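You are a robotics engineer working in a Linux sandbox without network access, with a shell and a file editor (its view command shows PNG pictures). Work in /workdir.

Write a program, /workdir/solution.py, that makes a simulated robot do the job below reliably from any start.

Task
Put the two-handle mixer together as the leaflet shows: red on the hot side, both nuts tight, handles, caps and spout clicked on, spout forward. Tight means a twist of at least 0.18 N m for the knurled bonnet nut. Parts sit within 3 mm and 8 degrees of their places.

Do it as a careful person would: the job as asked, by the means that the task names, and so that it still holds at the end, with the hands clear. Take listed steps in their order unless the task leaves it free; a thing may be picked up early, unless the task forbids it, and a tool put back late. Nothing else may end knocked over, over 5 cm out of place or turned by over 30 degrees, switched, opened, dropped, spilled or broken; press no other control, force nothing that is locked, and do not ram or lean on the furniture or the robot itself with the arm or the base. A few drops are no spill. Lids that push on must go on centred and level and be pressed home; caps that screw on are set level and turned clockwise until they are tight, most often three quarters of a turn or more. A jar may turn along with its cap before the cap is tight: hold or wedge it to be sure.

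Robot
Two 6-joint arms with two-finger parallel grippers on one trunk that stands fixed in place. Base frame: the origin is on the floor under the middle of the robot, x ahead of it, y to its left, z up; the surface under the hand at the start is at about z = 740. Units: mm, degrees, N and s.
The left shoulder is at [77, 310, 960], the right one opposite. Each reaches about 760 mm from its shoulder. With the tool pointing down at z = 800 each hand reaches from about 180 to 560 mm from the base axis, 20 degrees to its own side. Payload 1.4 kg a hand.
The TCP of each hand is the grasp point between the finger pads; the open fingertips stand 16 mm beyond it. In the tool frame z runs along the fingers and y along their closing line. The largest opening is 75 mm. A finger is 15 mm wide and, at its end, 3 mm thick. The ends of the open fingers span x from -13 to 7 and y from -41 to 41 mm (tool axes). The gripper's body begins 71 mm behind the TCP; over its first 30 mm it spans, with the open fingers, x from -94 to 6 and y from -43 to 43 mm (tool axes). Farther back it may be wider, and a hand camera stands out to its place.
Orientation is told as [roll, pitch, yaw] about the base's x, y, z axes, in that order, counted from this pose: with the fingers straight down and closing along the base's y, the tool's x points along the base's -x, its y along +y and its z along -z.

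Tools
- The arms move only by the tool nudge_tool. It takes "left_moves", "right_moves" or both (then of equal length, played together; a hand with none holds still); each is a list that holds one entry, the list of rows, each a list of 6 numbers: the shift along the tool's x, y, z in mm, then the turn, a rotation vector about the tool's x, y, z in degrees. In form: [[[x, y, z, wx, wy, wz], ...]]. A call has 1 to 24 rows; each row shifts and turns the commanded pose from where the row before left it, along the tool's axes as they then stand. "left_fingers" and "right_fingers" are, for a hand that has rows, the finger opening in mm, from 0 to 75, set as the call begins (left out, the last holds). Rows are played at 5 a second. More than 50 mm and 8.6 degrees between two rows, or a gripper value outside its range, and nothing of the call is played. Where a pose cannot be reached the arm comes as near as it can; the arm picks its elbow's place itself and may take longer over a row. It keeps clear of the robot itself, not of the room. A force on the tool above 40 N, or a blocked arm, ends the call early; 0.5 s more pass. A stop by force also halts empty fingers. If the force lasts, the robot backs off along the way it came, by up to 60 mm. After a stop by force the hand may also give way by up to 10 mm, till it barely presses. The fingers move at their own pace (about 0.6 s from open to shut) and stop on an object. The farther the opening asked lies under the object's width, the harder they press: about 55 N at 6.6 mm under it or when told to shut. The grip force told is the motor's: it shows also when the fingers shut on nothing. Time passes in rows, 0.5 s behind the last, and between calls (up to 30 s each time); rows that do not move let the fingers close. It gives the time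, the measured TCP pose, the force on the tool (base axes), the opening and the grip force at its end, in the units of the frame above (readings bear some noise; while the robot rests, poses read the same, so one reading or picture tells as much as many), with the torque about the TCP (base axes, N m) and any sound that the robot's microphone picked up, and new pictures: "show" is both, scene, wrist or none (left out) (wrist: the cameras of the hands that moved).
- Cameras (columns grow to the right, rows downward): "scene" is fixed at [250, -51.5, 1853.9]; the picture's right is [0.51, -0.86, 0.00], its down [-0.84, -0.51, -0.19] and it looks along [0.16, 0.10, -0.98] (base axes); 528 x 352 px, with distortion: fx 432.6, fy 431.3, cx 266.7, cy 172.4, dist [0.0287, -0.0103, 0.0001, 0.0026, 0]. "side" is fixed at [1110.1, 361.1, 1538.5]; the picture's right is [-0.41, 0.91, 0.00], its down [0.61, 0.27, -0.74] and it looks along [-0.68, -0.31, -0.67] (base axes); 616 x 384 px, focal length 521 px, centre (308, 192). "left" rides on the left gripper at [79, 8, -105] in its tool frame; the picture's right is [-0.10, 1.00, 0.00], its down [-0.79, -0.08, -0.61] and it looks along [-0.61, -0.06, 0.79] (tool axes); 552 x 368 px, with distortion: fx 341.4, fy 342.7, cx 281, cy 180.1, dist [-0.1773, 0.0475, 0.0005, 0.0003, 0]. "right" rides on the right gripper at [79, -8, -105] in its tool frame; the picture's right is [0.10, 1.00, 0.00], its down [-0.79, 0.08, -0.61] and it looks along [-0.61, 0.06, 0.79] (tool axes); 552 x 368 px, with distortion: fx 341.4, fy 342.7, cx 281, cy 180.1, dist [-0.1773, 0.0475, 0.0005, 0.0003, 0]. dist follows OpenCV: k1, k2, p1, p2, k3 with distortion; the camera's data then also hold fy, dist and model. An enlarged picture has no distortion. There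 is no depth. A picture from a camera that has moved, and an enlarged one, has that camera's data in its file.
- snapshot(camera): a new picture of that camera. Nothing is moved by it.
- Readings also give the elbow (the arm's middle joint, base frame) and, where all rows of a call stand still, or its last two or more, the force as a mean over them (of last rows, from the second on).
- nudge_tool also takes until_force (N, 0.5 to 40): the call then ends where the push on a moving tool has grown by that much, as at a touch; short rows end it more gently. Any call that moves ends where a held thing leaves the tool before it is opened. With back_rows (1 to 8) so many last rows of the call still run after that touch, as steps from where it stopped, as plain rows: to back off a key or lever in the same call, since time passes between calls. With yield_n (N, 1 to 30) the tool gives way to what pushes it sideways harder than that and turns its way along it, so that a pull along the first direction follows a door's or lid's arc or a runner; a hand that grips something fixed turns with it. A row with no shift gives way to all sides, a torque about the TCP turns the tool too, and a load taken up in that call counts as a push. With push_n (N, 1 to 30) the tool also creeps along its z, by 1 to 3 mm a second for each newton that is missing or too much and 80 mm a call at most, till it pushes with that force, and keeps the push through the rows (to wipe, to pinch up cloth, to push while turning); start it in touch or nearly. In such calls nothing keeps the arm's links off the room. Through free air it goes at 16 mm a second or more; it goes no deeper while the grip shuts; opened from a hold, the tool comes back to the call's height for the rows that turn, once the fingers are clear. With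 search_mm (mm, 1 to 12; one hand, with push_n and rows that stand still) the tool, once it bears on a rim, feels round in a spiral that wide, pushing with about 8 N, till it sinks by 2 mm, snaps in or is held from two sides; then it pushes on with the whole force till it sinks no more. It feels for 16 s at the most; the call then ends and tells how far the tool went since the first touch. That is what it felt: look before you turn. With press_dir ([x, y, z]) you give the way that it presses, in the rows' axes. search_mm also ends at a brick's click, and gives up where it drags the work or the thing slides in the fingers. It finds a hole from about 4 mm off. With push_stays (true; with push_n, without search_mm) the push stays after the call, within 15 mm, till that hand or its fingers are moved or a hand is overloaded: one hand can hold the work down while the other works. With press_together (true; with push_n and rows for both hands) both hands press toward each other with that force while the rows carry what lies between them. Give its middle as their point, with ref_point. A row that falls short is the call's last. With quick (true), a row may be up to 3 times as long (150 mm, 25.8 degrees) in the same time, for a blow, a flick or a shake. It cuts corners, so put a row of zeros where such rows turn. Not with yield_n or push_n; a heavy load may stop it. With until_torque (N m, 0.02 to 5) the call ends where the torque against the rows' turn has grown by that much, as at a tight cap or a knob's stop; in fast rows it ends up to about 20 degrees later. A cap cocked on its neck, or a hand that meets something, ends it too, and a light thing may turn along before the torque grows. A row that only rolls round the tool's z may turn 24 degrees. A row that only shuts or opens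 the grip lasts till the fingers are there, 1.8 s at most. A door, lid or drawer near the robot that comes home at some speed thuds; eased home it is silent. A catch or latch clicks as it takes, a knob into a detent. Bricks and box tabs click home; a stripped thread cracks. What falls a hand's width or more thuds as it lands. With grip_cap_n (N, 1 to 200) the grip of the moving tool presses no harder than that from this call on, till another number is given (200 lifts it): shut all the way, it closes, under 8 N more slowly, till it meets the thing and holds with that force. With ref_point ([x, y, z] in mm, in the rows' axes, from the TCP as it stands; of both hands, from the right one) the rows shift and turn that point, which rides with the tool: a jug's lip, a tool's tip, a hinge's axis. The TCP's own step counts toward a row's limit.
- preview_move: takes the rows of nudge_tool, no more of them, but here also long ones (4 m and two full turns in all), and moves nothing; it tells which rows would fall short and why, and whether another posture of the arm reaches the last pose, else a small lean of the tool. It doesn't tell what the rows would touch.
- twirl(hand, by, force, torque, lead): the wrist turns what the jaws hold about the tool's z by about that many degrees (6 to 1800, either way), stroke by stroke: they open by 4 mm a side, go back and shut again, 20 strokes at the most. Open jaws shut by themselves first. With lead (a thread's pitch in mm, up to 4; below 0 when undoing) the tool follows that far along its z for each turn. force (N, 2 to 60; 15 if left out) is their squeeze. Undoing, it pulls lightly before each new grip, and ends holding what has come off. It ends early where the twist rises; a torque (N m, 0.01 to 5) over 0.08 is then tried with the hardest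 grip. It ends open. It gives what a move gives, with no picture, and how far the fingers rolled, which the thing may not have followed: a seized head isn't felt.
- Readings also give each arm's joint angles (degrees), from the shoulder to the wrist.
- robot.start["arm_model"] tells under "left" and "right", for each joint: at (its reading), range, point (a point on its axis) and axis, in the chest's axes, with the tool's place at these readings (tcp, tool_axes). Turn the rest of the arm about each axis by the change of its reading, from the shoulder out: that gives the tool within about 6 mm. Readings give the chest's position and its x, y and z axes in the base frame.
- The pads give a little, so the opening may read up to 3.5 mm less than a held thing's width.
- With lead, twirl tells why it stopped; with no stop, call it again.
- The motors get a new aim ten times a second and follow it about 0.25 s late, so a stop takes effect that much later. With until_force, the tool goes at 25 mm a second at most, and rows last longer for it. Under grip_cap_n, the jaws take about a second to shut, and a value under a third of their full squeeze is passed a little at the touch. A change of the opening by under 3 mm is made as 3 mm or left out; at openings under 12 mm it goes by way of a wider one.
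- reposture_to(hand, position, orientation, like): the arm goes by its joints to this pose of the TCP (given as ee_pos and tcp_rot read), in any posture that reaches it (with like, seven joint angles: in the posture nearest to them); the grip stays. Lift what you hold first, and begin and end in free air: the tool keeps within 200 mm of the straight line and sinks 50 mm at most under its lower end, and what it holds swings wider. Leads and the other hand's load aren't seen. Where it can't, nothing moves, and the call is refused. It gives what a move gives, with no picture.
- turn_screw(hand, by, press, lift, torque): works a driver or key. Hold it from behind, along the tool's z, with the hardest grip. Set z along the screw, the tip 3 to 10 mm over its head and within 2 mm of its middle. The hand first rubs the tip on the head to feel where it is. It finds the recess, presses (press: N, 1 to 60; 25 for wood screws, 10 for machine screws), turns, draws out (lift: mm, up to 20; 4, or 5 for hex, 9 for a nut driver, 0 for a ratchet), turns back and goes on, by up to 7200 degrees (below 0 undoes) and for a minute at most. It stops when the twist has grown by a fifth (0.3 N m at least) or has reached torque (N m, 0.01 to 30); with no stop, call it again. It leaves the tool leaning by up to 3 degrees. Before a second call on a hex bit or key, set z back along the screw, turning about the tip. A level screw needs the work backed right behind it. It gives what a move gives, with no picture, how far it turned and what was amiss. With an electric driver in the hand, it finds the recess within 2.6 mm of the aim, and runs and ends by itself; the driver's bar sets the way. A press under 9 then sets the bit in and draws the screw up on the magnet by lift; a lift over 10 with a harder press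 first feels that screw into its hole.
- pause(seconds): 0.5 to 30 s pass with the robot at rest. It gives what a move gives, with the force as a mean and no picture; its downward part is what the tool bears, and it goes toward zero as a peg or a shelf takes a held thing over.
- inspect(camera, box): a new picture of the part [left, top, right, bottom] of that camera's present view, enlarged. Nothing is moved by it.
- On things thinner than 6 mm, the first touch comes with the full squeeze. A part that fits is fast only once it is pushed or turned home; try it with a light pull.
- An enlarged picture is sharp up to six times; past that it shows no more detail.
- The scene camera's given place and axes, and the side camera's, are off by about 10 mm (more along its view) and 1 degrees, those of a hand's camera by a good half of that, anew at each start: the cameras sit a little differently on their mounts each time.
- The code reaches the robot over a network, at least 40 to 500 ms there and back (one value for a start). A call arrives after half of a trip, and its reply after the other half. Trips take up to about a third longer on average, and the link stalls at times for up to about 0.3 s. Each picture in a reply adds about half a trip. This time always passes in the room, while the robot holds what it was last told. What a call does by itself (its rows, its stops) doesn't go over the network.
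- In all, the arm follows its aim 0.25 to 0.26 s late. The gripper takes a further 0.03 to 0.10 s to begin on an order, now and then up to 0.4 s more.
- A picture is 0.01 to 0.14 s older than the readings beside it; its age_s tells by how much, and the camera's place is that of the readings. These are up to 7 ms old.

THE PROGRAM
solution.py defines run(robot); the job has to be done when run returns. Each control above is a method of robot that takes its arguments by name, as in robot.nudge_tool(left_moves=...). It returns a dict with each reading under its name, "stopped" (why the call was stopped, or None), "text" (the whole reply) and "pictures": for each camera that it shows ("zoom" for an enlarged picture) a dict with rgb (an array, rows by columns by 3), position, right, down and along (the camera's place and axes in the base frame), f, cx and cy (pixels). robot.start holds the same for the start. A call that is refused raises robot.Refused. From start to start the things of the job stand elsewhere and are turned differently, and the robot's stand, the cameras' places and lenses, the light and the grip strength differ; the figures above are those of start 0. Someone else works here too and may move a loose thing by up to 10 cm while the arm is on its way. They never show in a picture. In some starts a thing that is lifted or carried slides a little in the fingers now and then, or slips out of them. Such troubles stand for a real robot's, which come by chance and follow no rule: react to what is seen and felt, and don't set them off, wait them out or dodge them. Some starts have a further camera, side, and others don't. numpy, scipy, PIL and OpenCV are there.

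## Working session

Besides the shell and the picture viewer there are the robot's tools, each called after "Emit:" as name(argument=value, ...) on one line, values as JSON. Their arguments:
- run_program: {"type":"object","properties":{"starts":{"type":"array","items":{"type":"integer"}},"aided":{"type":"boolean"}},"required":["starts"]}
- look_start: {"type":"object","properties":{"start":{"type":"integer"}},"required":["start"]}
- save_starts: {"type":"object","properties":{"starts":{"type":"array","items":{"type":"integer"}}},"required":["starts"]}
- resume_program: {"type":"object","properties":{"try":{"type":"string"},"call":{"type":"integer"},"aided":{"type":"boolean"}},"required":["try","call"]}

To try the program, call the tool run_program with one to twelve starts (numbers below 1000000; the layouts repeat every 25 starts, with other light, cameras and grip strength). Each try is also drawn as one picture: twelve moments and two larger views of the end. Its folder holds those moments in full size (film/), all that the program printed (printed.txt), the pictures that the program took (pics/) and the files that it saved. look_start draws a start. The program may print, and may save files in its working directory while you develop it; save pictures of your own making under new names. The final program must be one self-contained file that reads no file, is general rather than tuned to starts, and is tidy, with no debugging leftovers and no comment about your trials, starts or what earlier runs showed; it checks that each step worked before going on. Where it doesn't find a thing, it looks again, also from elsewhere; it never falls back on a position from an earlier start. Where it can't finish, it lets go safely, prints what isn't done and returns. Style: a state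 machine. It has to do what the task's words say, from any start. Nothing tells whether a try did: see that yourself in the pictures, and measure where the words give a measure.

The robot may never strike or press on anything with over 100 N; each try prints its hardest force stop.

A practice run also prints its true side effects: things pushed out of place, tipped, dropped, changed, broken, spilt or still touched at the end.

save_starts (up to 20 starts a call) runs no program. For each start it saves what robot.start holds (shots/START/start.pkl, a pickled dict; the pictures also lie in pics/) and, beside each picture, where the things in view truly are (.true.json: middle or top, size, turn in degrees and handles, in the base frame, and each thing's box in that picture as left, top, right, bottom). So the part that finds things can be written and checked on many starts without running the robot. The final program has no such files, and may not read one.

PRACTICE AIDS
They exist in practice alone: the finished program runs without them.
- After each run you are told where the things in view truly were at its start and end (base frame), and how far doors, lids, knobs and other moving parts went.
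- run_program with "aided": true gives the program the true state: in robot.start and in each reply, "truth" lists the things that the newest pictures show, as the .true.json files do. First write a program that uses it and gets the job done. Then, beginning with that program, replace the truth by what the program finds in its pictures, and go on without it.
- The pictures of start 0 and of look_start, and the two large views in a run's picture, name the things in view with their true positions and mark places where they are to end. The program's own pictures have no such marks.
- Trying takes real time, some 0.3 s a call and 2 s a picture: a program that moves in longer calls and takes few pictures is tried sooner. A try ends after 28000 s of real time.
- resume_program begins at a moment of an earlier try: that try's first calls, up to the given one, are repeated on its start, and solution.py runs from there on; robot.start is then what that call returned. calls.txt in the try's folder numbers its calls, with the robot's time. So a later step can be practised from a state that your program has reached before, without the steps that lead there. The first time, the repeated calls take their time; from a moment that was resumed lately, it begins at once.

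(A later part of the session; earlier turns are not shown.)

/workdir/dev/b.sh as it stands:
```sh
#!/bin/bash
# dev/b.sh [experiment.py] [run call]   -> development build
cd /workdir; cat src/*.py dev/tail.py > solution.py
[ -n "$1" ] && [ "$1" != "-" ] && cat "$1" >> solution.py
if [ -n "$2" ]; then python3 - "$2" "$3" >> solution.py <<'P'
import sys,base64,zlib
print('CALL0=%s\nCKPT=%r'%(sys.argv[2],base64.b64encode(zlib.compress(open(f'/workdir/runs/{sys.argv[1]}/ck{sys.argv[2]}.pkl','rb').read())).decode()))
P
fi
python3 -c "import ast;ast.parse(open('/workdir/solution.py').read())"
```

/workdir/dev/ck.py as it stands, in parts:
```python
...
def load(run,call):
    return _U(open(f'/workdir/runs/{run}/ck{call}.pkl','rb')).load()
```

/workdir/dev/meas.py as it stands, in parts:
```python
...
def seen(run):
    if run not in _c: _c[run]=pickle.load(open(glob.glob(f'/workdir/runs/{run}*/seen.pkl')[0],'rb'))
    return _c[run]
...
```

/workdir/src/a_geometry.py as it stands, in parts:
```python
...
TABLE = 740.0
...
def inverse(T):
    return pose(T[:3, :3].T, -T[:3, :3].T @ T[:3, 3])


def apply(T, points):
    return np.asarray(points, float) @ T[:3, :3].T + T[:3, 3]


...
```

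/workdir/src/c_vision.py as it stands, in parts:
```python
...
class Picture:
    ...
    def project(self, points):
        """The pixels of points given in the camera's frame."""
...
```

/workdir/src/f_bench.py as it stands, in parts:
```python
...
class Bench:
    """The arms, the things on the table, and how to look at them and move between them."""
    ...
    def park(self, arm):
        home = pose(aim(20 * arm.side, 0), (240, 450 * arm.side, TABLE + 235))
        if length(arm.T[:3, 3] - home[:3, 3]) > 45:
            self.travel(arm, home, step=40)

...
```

View /workdir/tmp/a.png

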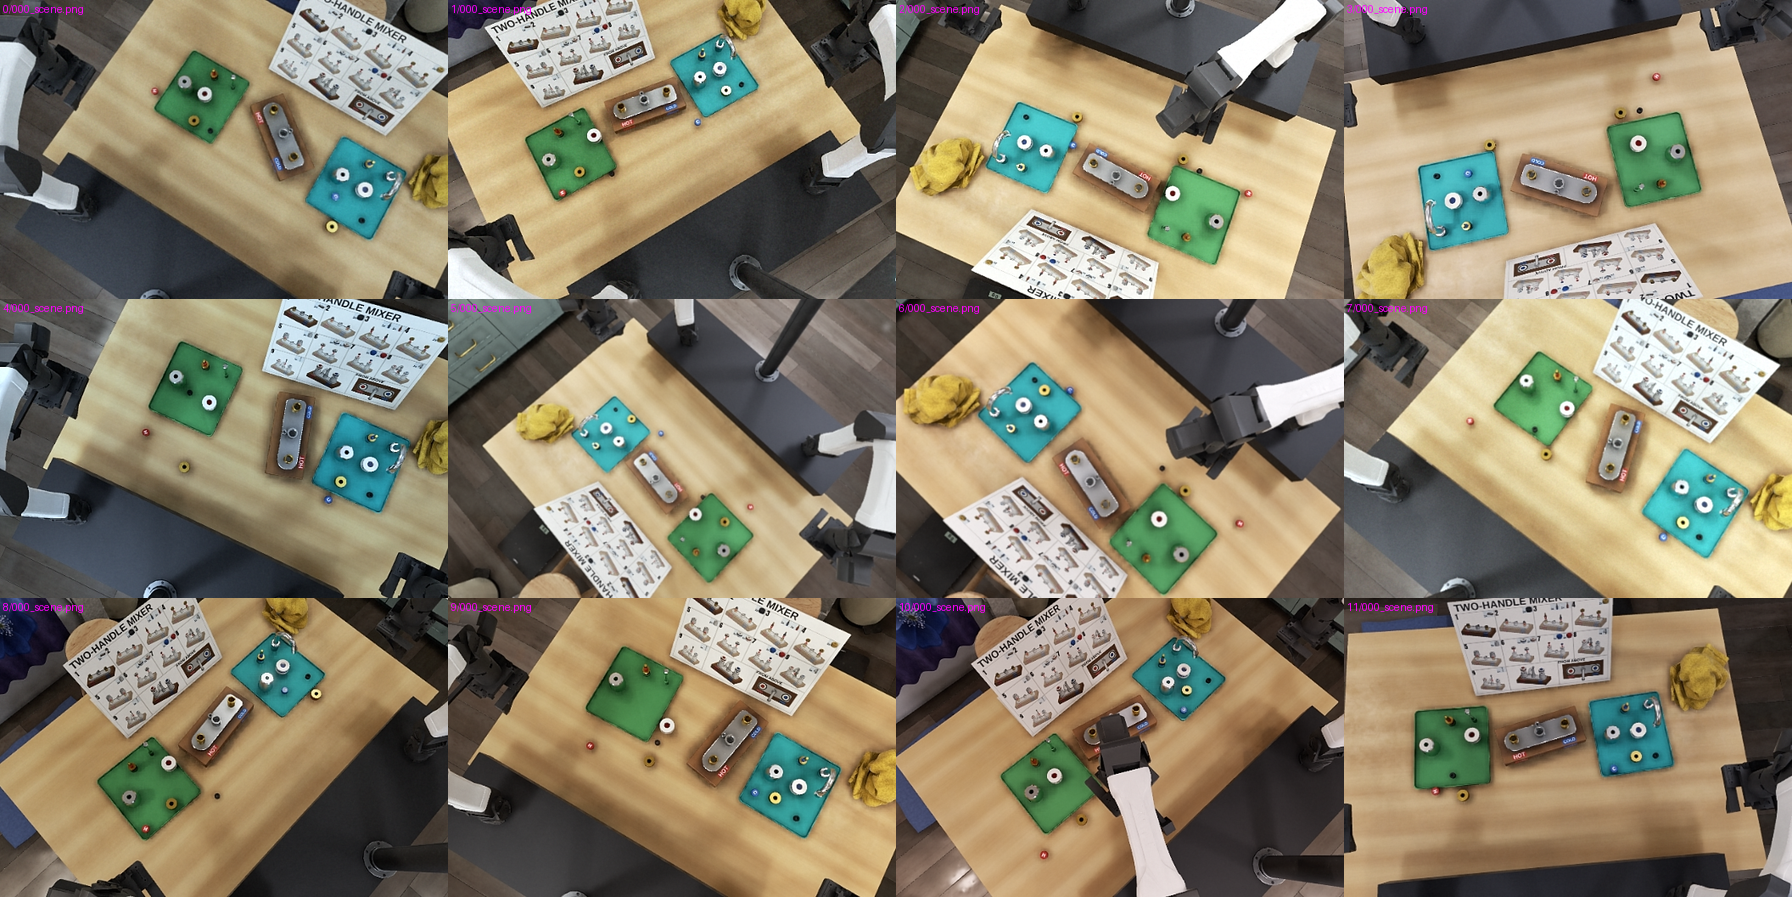

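```bash
cd /workdir && python3 - <<'P'
import pickle,numpy as np
np.set_printoptions(precision=2,suppress=True,linewidth=200)
for i in range(25):
    s=pickle.load(open(f'shots/{i}/start.pkl','rb'));p=s['pictures']['scene']
    print(i,np.array(p['position']).round(),np.array(p['along']),p['rgb'].shape,round(p['f']),'dist' in p,'L',np.array(s['left_ee_pos']).round(),np.array(s['left_tcp_rot']).round(),'R',np.array(s['right_ee_pos']).round(),np.array(s['right_tcp_rot']).round(),s['chest position'][2],list(s['pictures']))
P
python3 - <<'P'
import pickle
e=[x for x in pickle.load(open('/workdir/runs/029_start0/seen.pkl','rb')) if x['data']['f']>500][0]
print(e['data'])
P
```

```text
0 [ 250.  -52. 1854.] [ 0.16  0.1  -0.98] (352, 528, 3) 433 True L [ 272.  450. 1026.] [ 1. -0.  0.] R [ 252. -476.  974.] [-1.  0. -0.] 960.0 ['scene', 'right', 'left', 'side']
1 [ 157.   93. 1820.] [ 0.2  -0.11 -0.97] (352, 528, 3) 395 True L [ 261.  461. 1021.] [ 1. -0.  0.] R [ 263. -464. 1010.] [-1.  0.  0.] 959.8 ['scene', 'right', 'left', 'side']
2 [ 608.   88. 1841.] [-0.19 -0.08 -0.98] (352, 528, 3) 403 True L [ 302.  144. 1014.] [-0.  0.  0.] R [ 267. -460.  973.] [-1. -0. -0.] 960.0 ['scene', 'right', 'left', 'side']
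3 [ 655.    7. 1858.] [-0.2   0.04 -0.98] (352, 528, 3) 463 True L [256. 468. 974.] [0. 0. 0.] R [ 267. -458.  974.] [-1.  0. -0.] 960.0 ['scene', 'right', 'left', 'side']
4 [ 310.  -49. 1873.] [ 0.09  0.04 -0.99] (352, 528, 3) 437 True L [290. 419. 975.] [1. 0. 0.] R [ 228. -504.  976.] [-1. -0. -0.] 959.7 ['scene', 'right', 'left', 'side']
5 [ 525.  131. 1875.] [-0.15 -0.15 -0.98] (352, 528, 3) 344 True L [262. 465. 973.] [1. 0. 0.] R [ 263. -465.  975.] [-1.  0. -0.] 960.1 ['scene', 'right', 'left', 'side']
6 [ 538.  123. 1846.] [-0.1  -0.1  -0.99] (352, 528, 3) 427 True L [ 290.  166. 1031.] [-0.  0. -0.] R [ 268. -457.  975.] [-1.  0. -0.] 959.8 ['scene', 'right', 'left', 'side']
7 [ 222. -148. 1846.] [ 0.19  0.14 -0.97] (352, 528, 3) 440 True L [286. 425. 997.] [1. 0. 0.] R [ 232. -498.  976.] [-1.  0. -0.] 960.1 ['scene', 'right', 'left', 'side']
8 [ 221.  287. 1810.] [ 0.23 -0.23 -0.95] (352, 528, 3) 422 True L [ 260.  468. 1026.] [ 1. -0.  0.] R [ 264. -459.  973.] [-1.  0. -0.] 960.1 ['scene', 'right', 'left', 'side']
9 [ 260.  -98. 1861.] [ 0.17  0.1  -0.98] (352, 528, 3) 451 True L [289. 419. 976.] [1. 0. 0.] R [ 225. -500.  976.] [-1.  0. -0.] 960.1 ['scene', 'right', 'left', 'side']
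10 [ 219.  254. 1788.] [ 0.23 -0.21 -0.95] (352, 528, 3) 406 True L [ 293.  159. 1014.] [-0.  0.  0.] R [ 270. -457.  973.] [-1. -0. -0.] 960.1 ['scene', 'right', 'left', 'side']
11 [ 249.  -41. 1856.] [ 0.23 -0.02 -0.97] (352, 528, 3) 446 True L [257. 470. 975.] [1. 0. 0.] R [ 267. -458.  974.] [-1.  0. -0.] 960.0 ['scene', 'right', 'left', 'side']
12 [ 712.   61. 1790.] [-0.3  -0.05 -0.95] (352, 528, 3) 452 True L [ 291.  165. 1030.] [-0.  0.  0.] R [ 267. -459.  972.] [-1.  0.  0.] 960.0 ['scene', 'right', 'left', 'side']
13 [  51. -125. 2161.] [ 0.28  0.12 -0.95] (352, 528, 3) 478 True L [275. 444. 974.] [ 1. -0.  0.] R [ 248. -482. 1028.] [-1. -0. -0.] 960.2 ['scene', 'right', 'left', 'side']
14 [ 242.   36. 1858.] [ 0.16 -0.08 -0.98] (352, 528, 3) 438 True L [ 258.  470. 1008.] [ 1. -0.  0.] R [ 266. -458.  975.] [-1.  0. -0.] 959.9 ['scene', 'right', 'left', 'side']
15 [ 111. -111. 1804.] [ 0.26  0.15 -0.95] (352, 528, 3) 379 True L [ 257.  468. 1024.] [ 1. -0.  0.] R [ 266. -455.  973.] [-1. -0. -0.] 960.0 ['scene', 'right', 'left', 'side']
16 [ 420.   30. 1893.] [-0.01 -0.14 -0.99] (352, 528, 3) 343 True L [288. 423. 975.] [1. 0. 0.] R [ 229. -500.  975.] [-1.  0. -0.] 959.7 ['scene', 'right', 'left', 'side']
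17 [ 743.  248. 2128.] [-0.26 -0.15 -0.95] (352, 528, 3) 478 True L [338. 199. 975.] [ 0.  1. -0.] R [ 281. -437.  974.] [-1. -0. -0.] 960.1 ['scene', 'right', 'left', 'side']
18 [ 458.  136. 1870.] [ 0.01 -0.11 -0.99] (352, 528, 3) 387 True L [260. 468. 973.] [1. 0. 0.] R [ 265. -460.  975.] [-1.  0.  0.] 960.0 ['scene', 'right', 'left', 'side']
19 [ 200.  115. 1832.] [ 0.24 -0.13 -0.96] (352, 528, 3) 379 True L [285. 425. 973.] [ 1.  0. -0.] R [ 233. -499.  976.] [-1.  0. -0.] 960.0 ['scene', 'right', 'left', 'side']
20 [ 186. -230. 1780.] [ 0.26  0.23 -0.94] (352, 528, 3) 434 True L [ 284.  433. 1014.] [ 1. -0.  0.] R [ 325. -228.  976.] [ 0. -0. -0.] 960.1 ['scene', 'right', 'left', 'side']
21 [ 215. -164. 1844.] [ 0.2   0.15 -0.97] (352, 528, 3) 447 True L [287. 427. 976.] [ 1. -0.  0.] R [ 232. -495.  976.] [-1.  0. -0.] 960.1 ['scene', 'right', 'left', 'side']
22 [ 246. -162. 1838.] [ 0.23  0.2  -0.95] (352, 528, 3) 437 True L [260. 469. 976.] [ 1. -0.  0.] R [ 267. -462.  979.] [-1.  0. -0.] 960.1 ['scene', 'right', 'left', 'side']
23 [ 601.   23. 1868.] [-0.21 -0.14 -0.97] (352, 528, 3) 408 True L [ 286.  430. 1012.] [ 0. -0.  0.] R [ 235. -492.  975.] [-1.  0. -0.] 960.0 ['scene', 'right', 'left', 'side']
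24 [ 442.   24. 1825.] [-0.01 -0.01 -1.  ] (352, 528, 3) 382 True L [308. 124. 976.] [-0.  0. -0.] R [ 266. -455.  972.] [-1.  0. -0.] 959.9 ['scene', 'right', 'left', 'side']
{'position': array([ 191.2,  261.9, 1000.7]), 'right': array([0.9627, 0.2514, 0.0997]), 'down': array([-0.0491, -0.1997,  0.9786]), 'along': array([ 0.2659, -0.947 , -0.1799]), 'f': 1049.5, 'cx': 292.3, 'cy': 357.6, 'age_s': 0.05}
```

```bash
cd /workdir && cat > dev/x13.py <<'P'
def main(R):
    b=Bench(R)
    for a in b.arms.values(): b.park(a)
    whole=Picture(R.start['pictures']['scene'],b.scene)
    spots=np.array([(x,y,z) for x in range(170,671,20) for y in range(-520,521,20) for z in (TABLE,TABLE+100)],float)
    px=whole.project(apply(inverse(b.scene.T),spots));size=whole.size//4
    cells=np.unique((px[((px>0)&(px<whole.size)).all(1)]//size).astype(int),axis=0)
    tiles=[]
    for c in cells:
        r=b.link('inspect',camera='scene',box=[int(v) for v in (*(c*size),*((c+1)*size))])
        d=dict(r['pictures']['zoom']);d['png']=cv2.imencode('.png',np.ascontiguousarray(d.pop('rgb')))[1];d['cell']=c;tiles.append(d)
    r=b.link('snapshot',camera='scene')
    pickle.dump(dict(tiles=tiles,start=dict(R.start),whole=r['pictures']['scene'],truth=r.get('truth'),readings={k:v for k,v in b.link.readings.items() if k!='pictures'}),open('tiles.pkl','wb'))
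    print(len(cells),'tiles',b.link.readings['clock'])
P
dev/b.sh dev/x13.py
```

```text
(no output)
```

Emit:
run_program(starts=[0,2,5,6], aided=true)

```text
start 0: the program ran to its end; ended at 5 s after 16 calls; force stops 0; side effects: none; picture: runs/030_start0/film.png
truly, at the start (base frame, mm): faucet body middle [537.0, -52.0, 783.0], turned -128.0 degrees; rubber seat middle [442.0, 146.0, 749.0], turned -10.0 degrees; hot cartridge middle [600.0, 230.0, 775.0], turned -90.0 degrees; cover bell middle [525.0, 290.0, 768.0], turned -90.0 degrees; rubber seat middle [445.0, -380.0, 749.0], turned -90.0 degrees; cold cartridge middle [600.0, -315.0, 775.0], turned -90.0 degrees; cover bell middle [525.0, -260.0, 768.0], turned -90.0 degrees; drain lift rod middle [600.0, 160.0, 794.0], turned -90.0 degrees; knurled bonnet nut middle [441.0, 205.0, 752.0], turned 18.0 degrees; red banded handle middle [529.0, 220.0, 759.0], turned 28.0 degrees; hot index cap middle [459.0, 366.0, 748.0], turned 37.0 degrees; knurled bonnet nut middle [383.0, -313.0, 748.0], turned 151.0 degrees; blue banded handle middle [525.0, -340.0, 759.0], turned -90.0 degrees; cold index cap middle [465.0, -280.0, 752.0], turned 140.0 degrees; faucet spout middle [564.0, -385.0, 801.0], turned -90.0 degrees; faucet fittings tray middle [525.0, -320.0, 754.0], turned -90.0 degrees
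truly, at the end (base frame, mm): faucet body middle [537.0, -52.0, 783.0], turned -128.0 degrees; rubber seat middle [442.0, 146.0, 749.0], turned -10.0 degrees; hot cartridge middle [600.0, 230.0, 775.0], turned -90.0 degrees; cover bell middle [525.0, 290.0, 768.0], turned -90.0 degrees; rubber seat middle [445.0, -380.0, 749.0], turned -90.0 degrees; cold cartridge middle [600.0, -315.0, 775.0], turned -90.0 degrees; cover bell middle [525.0, -260.0, 768.0], turned -90.0 degrees; drain lift rod middle [600.0, 160.0, 794.0], turned -90.0 degrees; knurled bonnet nut middle [441.0, 205.0, 752.0], turned 18.0 degrees; red banded handle middle [529.0, 220.0, 759.0], turned 28.0 degrees; hot index cap middle [459.0, 366.0, 748.0], turned 37.0 degrees; knurled bonnet nut middle [383.0, -313.0, 748.0], turned 151.0 degrees; blue banded handle middle [525.0, -340.0, 759.0], turned -90.0 degrees; cold index cap middle [465.0, -280.0, 752.0], turned 140.0 degrees; faucet spout middle [564.0, -385.0, 801.0], turned -90.0 degrees; faucet fittings tray middle [525.0, -320.0, 754.0], turned -90.0 degrees
14 tiles 1.3
calls 16 real 8 s

start 2: the program ran to its end; ended at 4 s after 16 calls; force stops 0; side effects: none; picture: runs/030_start2/film.png
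truly, at the start (base frame, mm): faucet body middle [515.0, 19.0, 783.0], turned -96.0 degrees; rubber seat middle [395.0, 251.0, 745.0], turned 8.0 degrees; hot cartridge middle [600.0, 280.0, 775.0], turned -90.0 degrees; cover bell middle [525.0, 340.0, 768.0], turned -90.0 degrees; rubber seat middle [445.0, -330.0, 749.0], turned -90.0 degrees; cold cartridge middle [600.0, -265.0, 775.0], turned -90.0 degrees; cover bell middle [525.0, -210.0, 768.0], turned -90.0 degrees; drain lift rod middle [600.0, 210.0, 794.0], turned -90.0 degrees; knurled bonnet nut middle [381.0, 190.0, 748.0], turned 0.0 degrees; red banded handle middle [496.0, 196.0, 759.0], turned -94.0 degrees; hot index cap middle [405.0, 411.0, 748.0], turned -12.0 degrees; knurled bonnet nut middle [382.0, -175.0, 748.0], turned -101.0 degrees; blue banded handle middle [525.0, -290.0, 759.0], turned -90.0 degrees; cold index cap middle [473.0, -150.0, 749.0], turned 100.0 degrees; faucet spout middle [564.0, -335.0, 801.0], turned -90.0 degrees; faucet tray middle [525.0, 280.0, 754.0], turned -90.0 degrees
truly, at the end (base frame, mm): faucet body middle [515.0, 19.0, 783.0], turned -96.0 degrees; rubber seat middle [395.0, 251.0, 745.0], turned 8.0 degrees; hot cartridge middle [600.0, 280.0, 775.0], turned -90.0 degrees; cover bell middle [525.0, 340.0, 768.0], turned -90.0 degrees; rubber seat middle [445.0, -330.0, 749.0], turned -90.0 degrees; cold cartridge middle [600.0, -265.0, 775.0], turned -90.0 degrees; cover bell middle [525.0, -210.0, 768.0], turned -90.0 degrees; drain lift rod middle [600.0, 210.0, 794.0], turned -90.0 degrees; knurled bonnet nut middle [381.0, 190.0, 748.0], turned 0.0 degrees; red banded handle middle [496.0, 196.0, 759.0], turned -94.0 degrees; hot index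 cap middle [405.0, 411.0, 748.0], turned -12.0 degrees; knurled bonnet nut middle [382.0, -175.0, 748.0], turned -101.0 degrees; blue banded handle middle [525.0, -290.0, 759.0], turned -90.0 degrees; cold index cap middle [473.0, -150.0, 749.0], turned 100.0 degrees; faucet spout middle [564.0, -335.0, 801.0], turned -90.0 degrees; faucet fittings tray middle [525.0, -270.0, 754.0], turned -90.0 degrees
14 tiles 2.4
calls 16 real 7 s

start 5: the program ran to its end; ended at 4 s after 12 calls; force stops 0; side effects: none; picture: runs/030_start5/film.png
truly, at the start (base frame, mm): faucet body middle [521.0, -7.0, 783.0], turned -95.0 degrees; rubber seat middle [442.0, 161.0, 745.0], turned 7.0 degrees; hot cartridge middle [600.0, 280.0, 775.0], turned -90.0 degrees; cover bell middle [525.0, 340.0, 768.0], turned -90.0 degrees; rubber seat middle [445.0, -330.0, 749.0], turned -90.0 degrees; cold cartridge middle [600.0, -265.0, 775.0], turned -90.0 degrees; cover bell middle [525.0, -210.0, 768.0], turned -90.0 degrees; drain lift rod middle [600.0, 210.0, 794.0], turned -90.0 degrees; knurled bonnet nut middle [450.0, 280.0, 752.0], turned -90.0 degrees; red banded handle middle [508.0, 186.0, 759.0], turned 44.0 degrees; hot index cap middle [343.0, 310.0, 748.0], turned -31.0 degrees; knurled bonnet nut middle [427.0, -252.0, 752.0], turned -9.0 degrees; blue banded handle middle [525.0, -290.0, 759.0], turned -90.0 degrees; cold index cap middle [384.0, -129.0, 748.0], turned 22.0 degrees; faucet spout middle [564.0, -335.0, 801.0], turned -90.0 degrees; faucet tray middle [525.0, 280.0, 754.0], turned -90.0 degrees
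truly, at the end (base frame, mm): faucet body middle [521.0, -7.0, 783.0], turned -95.0 degrees; rubber seat middle [442.0, 161.0, 745.0], turned 7.0 degrees; hot cartridge middle [600.0, 280.0, 775.0], turned -90.0 degrees; cover bell middle [525.0, 340.0, 768.0], turned -90.0 degrees; rubber seat middle [445.0, -330.0, 749.0], turned -90.0 degrees; cold cartridge middle [600.0, -265.0, 775.0], turned -90.0 degrees; cover bell middle [525.0, -210.0, 768.0], turned -90.0 degrees; drain lift rod middle [600.0, 210.0, 794.0], turned -90.0 degrees; knurled bonnet nut middle [450.0, 280.0, 752.0], turned -90.0 degrees; red banded handle middle [508.0, 186.0, 759.0], turned 44.0 degrees; hot index cap middle [343.0, 310.0, 748.0], turned -31.0 degrees; knurled bonnet nut middle [427.0, -252.0, 752.0], turned -9.0 degrees; blue banded handle middle [525.0, -290.0, 759.0], turned -90.0 degrees; cold index cap middle [384.0, -129.0, 748.0], turned 22.0 degrees; faucet spout middle [564.0, -335.0, 801.0], turned -90.0 degrees; faucet tray middle [525.0, 280.0, 754.0], turned -90.0 degrees
11 tiles 0.0
calls 12 real 6 s

start 6: the program ran to its end; ended at 10 s after 16 calls; force stops 0; side effects: none; picture: runs/030_start6/film.png
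truly, at the start (base frame, mm): faucet body middle [553.0, 19.0, 783.0], turned 78.0 degrees; rubber seat middle [377.0, 142.0, 745.0], turned -177.0 degrees; hot cartridge middle [600.0, 280.0, 775.0], turned -90.0 degrees; cover bell middle [525.0, 340.0, 768.0], turned -90.0 degrees; rubber seat middle [445.0, -330.0, 749.0], turned -90.0 degrees; cold cartridge middle [600.0, -265.0, 775.0], turned -90.0 degrees; cover bell middle [525.0, -210.0, 768.0], turned -90.0 degrees; drain lift rod middle [600.0, 210.0, 794.0], turned -90.0 degrees; knurled bonnet nut middle [381.0, 236.0, 748.0], turned 20.0 degrees; red banded handle middle [495.0, 233.0, 759.0], turned -60.0 degrees; hot index cap middle [344.0, 414.0, 748.0], turned 106.0 degrees; knurled bonnet nut middle [448.0, -281.0, 752.0], turned 8.0 degrees; blue banded handle middle [525.0, -290.0, 759.0], turned -90.0 degrees; cold index cap middle [395.0, -226.0, 750.0], turned 98.0 degrees; faucet spout middle [564.0, -335.0, 801.0], turned -90.0 degrees; faucet tray middle [525.0, 280.0, 754.0], turned -90.0 degrees
truly, at the end (base frame, mm): faucet body middle [553.0, 19.0, 783.0], turned 78.0 degrees; rubber seat middle [377.0, 142.0, 745.0], turned -177.0 degrees; hot cartridge middle [600.0, 280.0, 775.0], turned -90.0 degrees; cover bell middle [525.0, 340.0, 768.0], turned -90.0 degrees; rubber seat middle [445.0, -330.0, 749.0], turned -90.0 degrees; cold cartridge middle [600.0, -265.0, 775.0], turned -90.0 degrees; cover bell middle [525.0, -210.0, 768.0], turned -90.0 degrees; drain lift rod middle [600.0, 210.0, 794.0], turned -90.0 degrees; knurled bonnet nut middle [381.0, 236.0, 748.0], turned 20.0 degrees; red banded handle middle [495.0, 233.0, 759.0], turned -60.0 degrees; hot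 index cap middle [344.0, 414.0, 748.0], turned 106.0 degrees; knurled bonnet nut middle [448.0, -281.0, 752.0], turned 8.0 degrees; blue banded handle middle [525.0, -290.0, 759.0], turned -90.0 degrees; cold index cap middle [395.0, -226.0, 750.0], turned 98.0 degrees; faucet spout middle [564.0, -335.0, 801.0], turned -90.0 degrees; faucet fittings tray middle [525.0, -270.0, 754.0], turned -90.0 degrees
14 tiles 2.4
calls 16 real 11 s
```

```bash
cd /workdir; ls runs | tail -5; tail -n 3 runs/03[0-3]*/printed.txt
```

```text
029_start0
030_start0
030_start2
030_start5
030_start6
==> runs/030_start0/printed.txt <==
14 tiles 1.3
calls 16 real 8 s

==> runs/030_start2/printed.txt <==
14 tiles 2.4
calls 16 real 7 s

==> runs/030_start5/printed.txt <==
11 tiles 0.0
calls 12 real 6 s

==> runs/030_start6/printed.txt <==
14 tiles 2.4
calls 16 real 11 s
```

```bash
cd /workdir && for d in runs/030*; do stat -c '%y %n' $d/tiles.pkl $d/film.png; done; cat > dev/mos.py <<'P'
import pickle,glob,cv2,numpy as np
def load(i):
    return pickle.load(open(sorted(glob.glob(f'/workdir/runs/*_start{i}/tiles.pkl'))[-1],'rb'))
if __name__=='__main__':
    d=load(5)
    for t in d['tiles']: print({k:v for k,v in t.items() if k in('f','cx','cy','cell')},cv2.imdecode(t['png'],1).shape)
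    print({k:v for k,v in d['whole'].items() if k!='rgb'})
P
python3 dev/mos.py
```

```text
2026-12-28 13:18:28.545515606 +0000 runs/030_start0/tiles.pkl
1970-01-01 00:00:00.000000000 +0000 runs/030_start0/film.png
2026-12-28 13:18:27.389515657 +0000 runs/030_start2/tiles.pkl
1970-01-01 00:00:00.000000000 +0000 runs/030_start2/film.png
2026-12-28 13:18:26.281515707 +0000 runs/030_start5/tiles.pkl
1970-01-01 00:00:00.000000000 +0000 runs/030_start5/film.png
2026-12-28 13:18:30.485515518 +0000 runs/030_start6/tiles.pkl
1970-01-01 00:00:00.000000000 +0000 runs/030_start6/film.png
{'f': 1384.4, 'cx': 1067.0, 'cy': 339.5, 'cell': array([0, 1])} (354, 528, 3)
{'f': 1379.5, 'cx': 538.8, 'cy': 690.8, 'cell': array([1, 0])} (354, 528, 3)
{'f': 1377.7, 'cx': 538.8, 'cy': 339.0, 'cell': array([1, 1])} (354, 528, 3)
{'f': 1377.7, 'cx': 538.8, 'cy': -13.9, 'cell': array([1, 2])} (354, 528, 3)
{'f': 1380.3, 'cx': 539.1, 'cy': -365.7, 'cell': array([1, 3])} (354, 528, 3)
{'f': 1385.5, 'cx': 11.5, 'cy': 692.4, 'cell': array([2, 0])} (354, 528, 3)
{'f': 1381.8, 'cx': 11.3, 'cy': 339.5, 'cell': array([2, 1])} (354, 528, 3)
{'f': 1383.1, 'cx': 11.3, 'cy': -14.7, 'cell': array([2, 2])} (354, 528, 3)
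{'f': 1385.5, 'cx': 11.8, 'cy': -367.0, 'cell': array([2, 3])} (354, 528, 3)
{'f': 1389.6, 'cx': -513.0, 'cy': -14.3, 'cell': array([3, 2])} (354, 528, 3)
{'f': 1388.3, 'cx': -510.1, 'cy': -364.5, 'cell': array([3, 3])} (354, 528, 3)
{'position': array([ 525.3,  130.6, 1874.6]), 'right': array([-0.7162,  0.6979,  0.    ]), 'down': array([ 0.6823,  0.7002, -0.2101]), 'along': array([-0.1467, -0.1505, -0.9777]), 'f': 344.0, 'cx': 266.7, 'cy': 172.4, 'fy': 342.9, 'dist': array([ 0.0287, -0.0103,  0.0001,  0.0026,  0.    ]), 'model': 'radial', 'age_s': 0.097}
```

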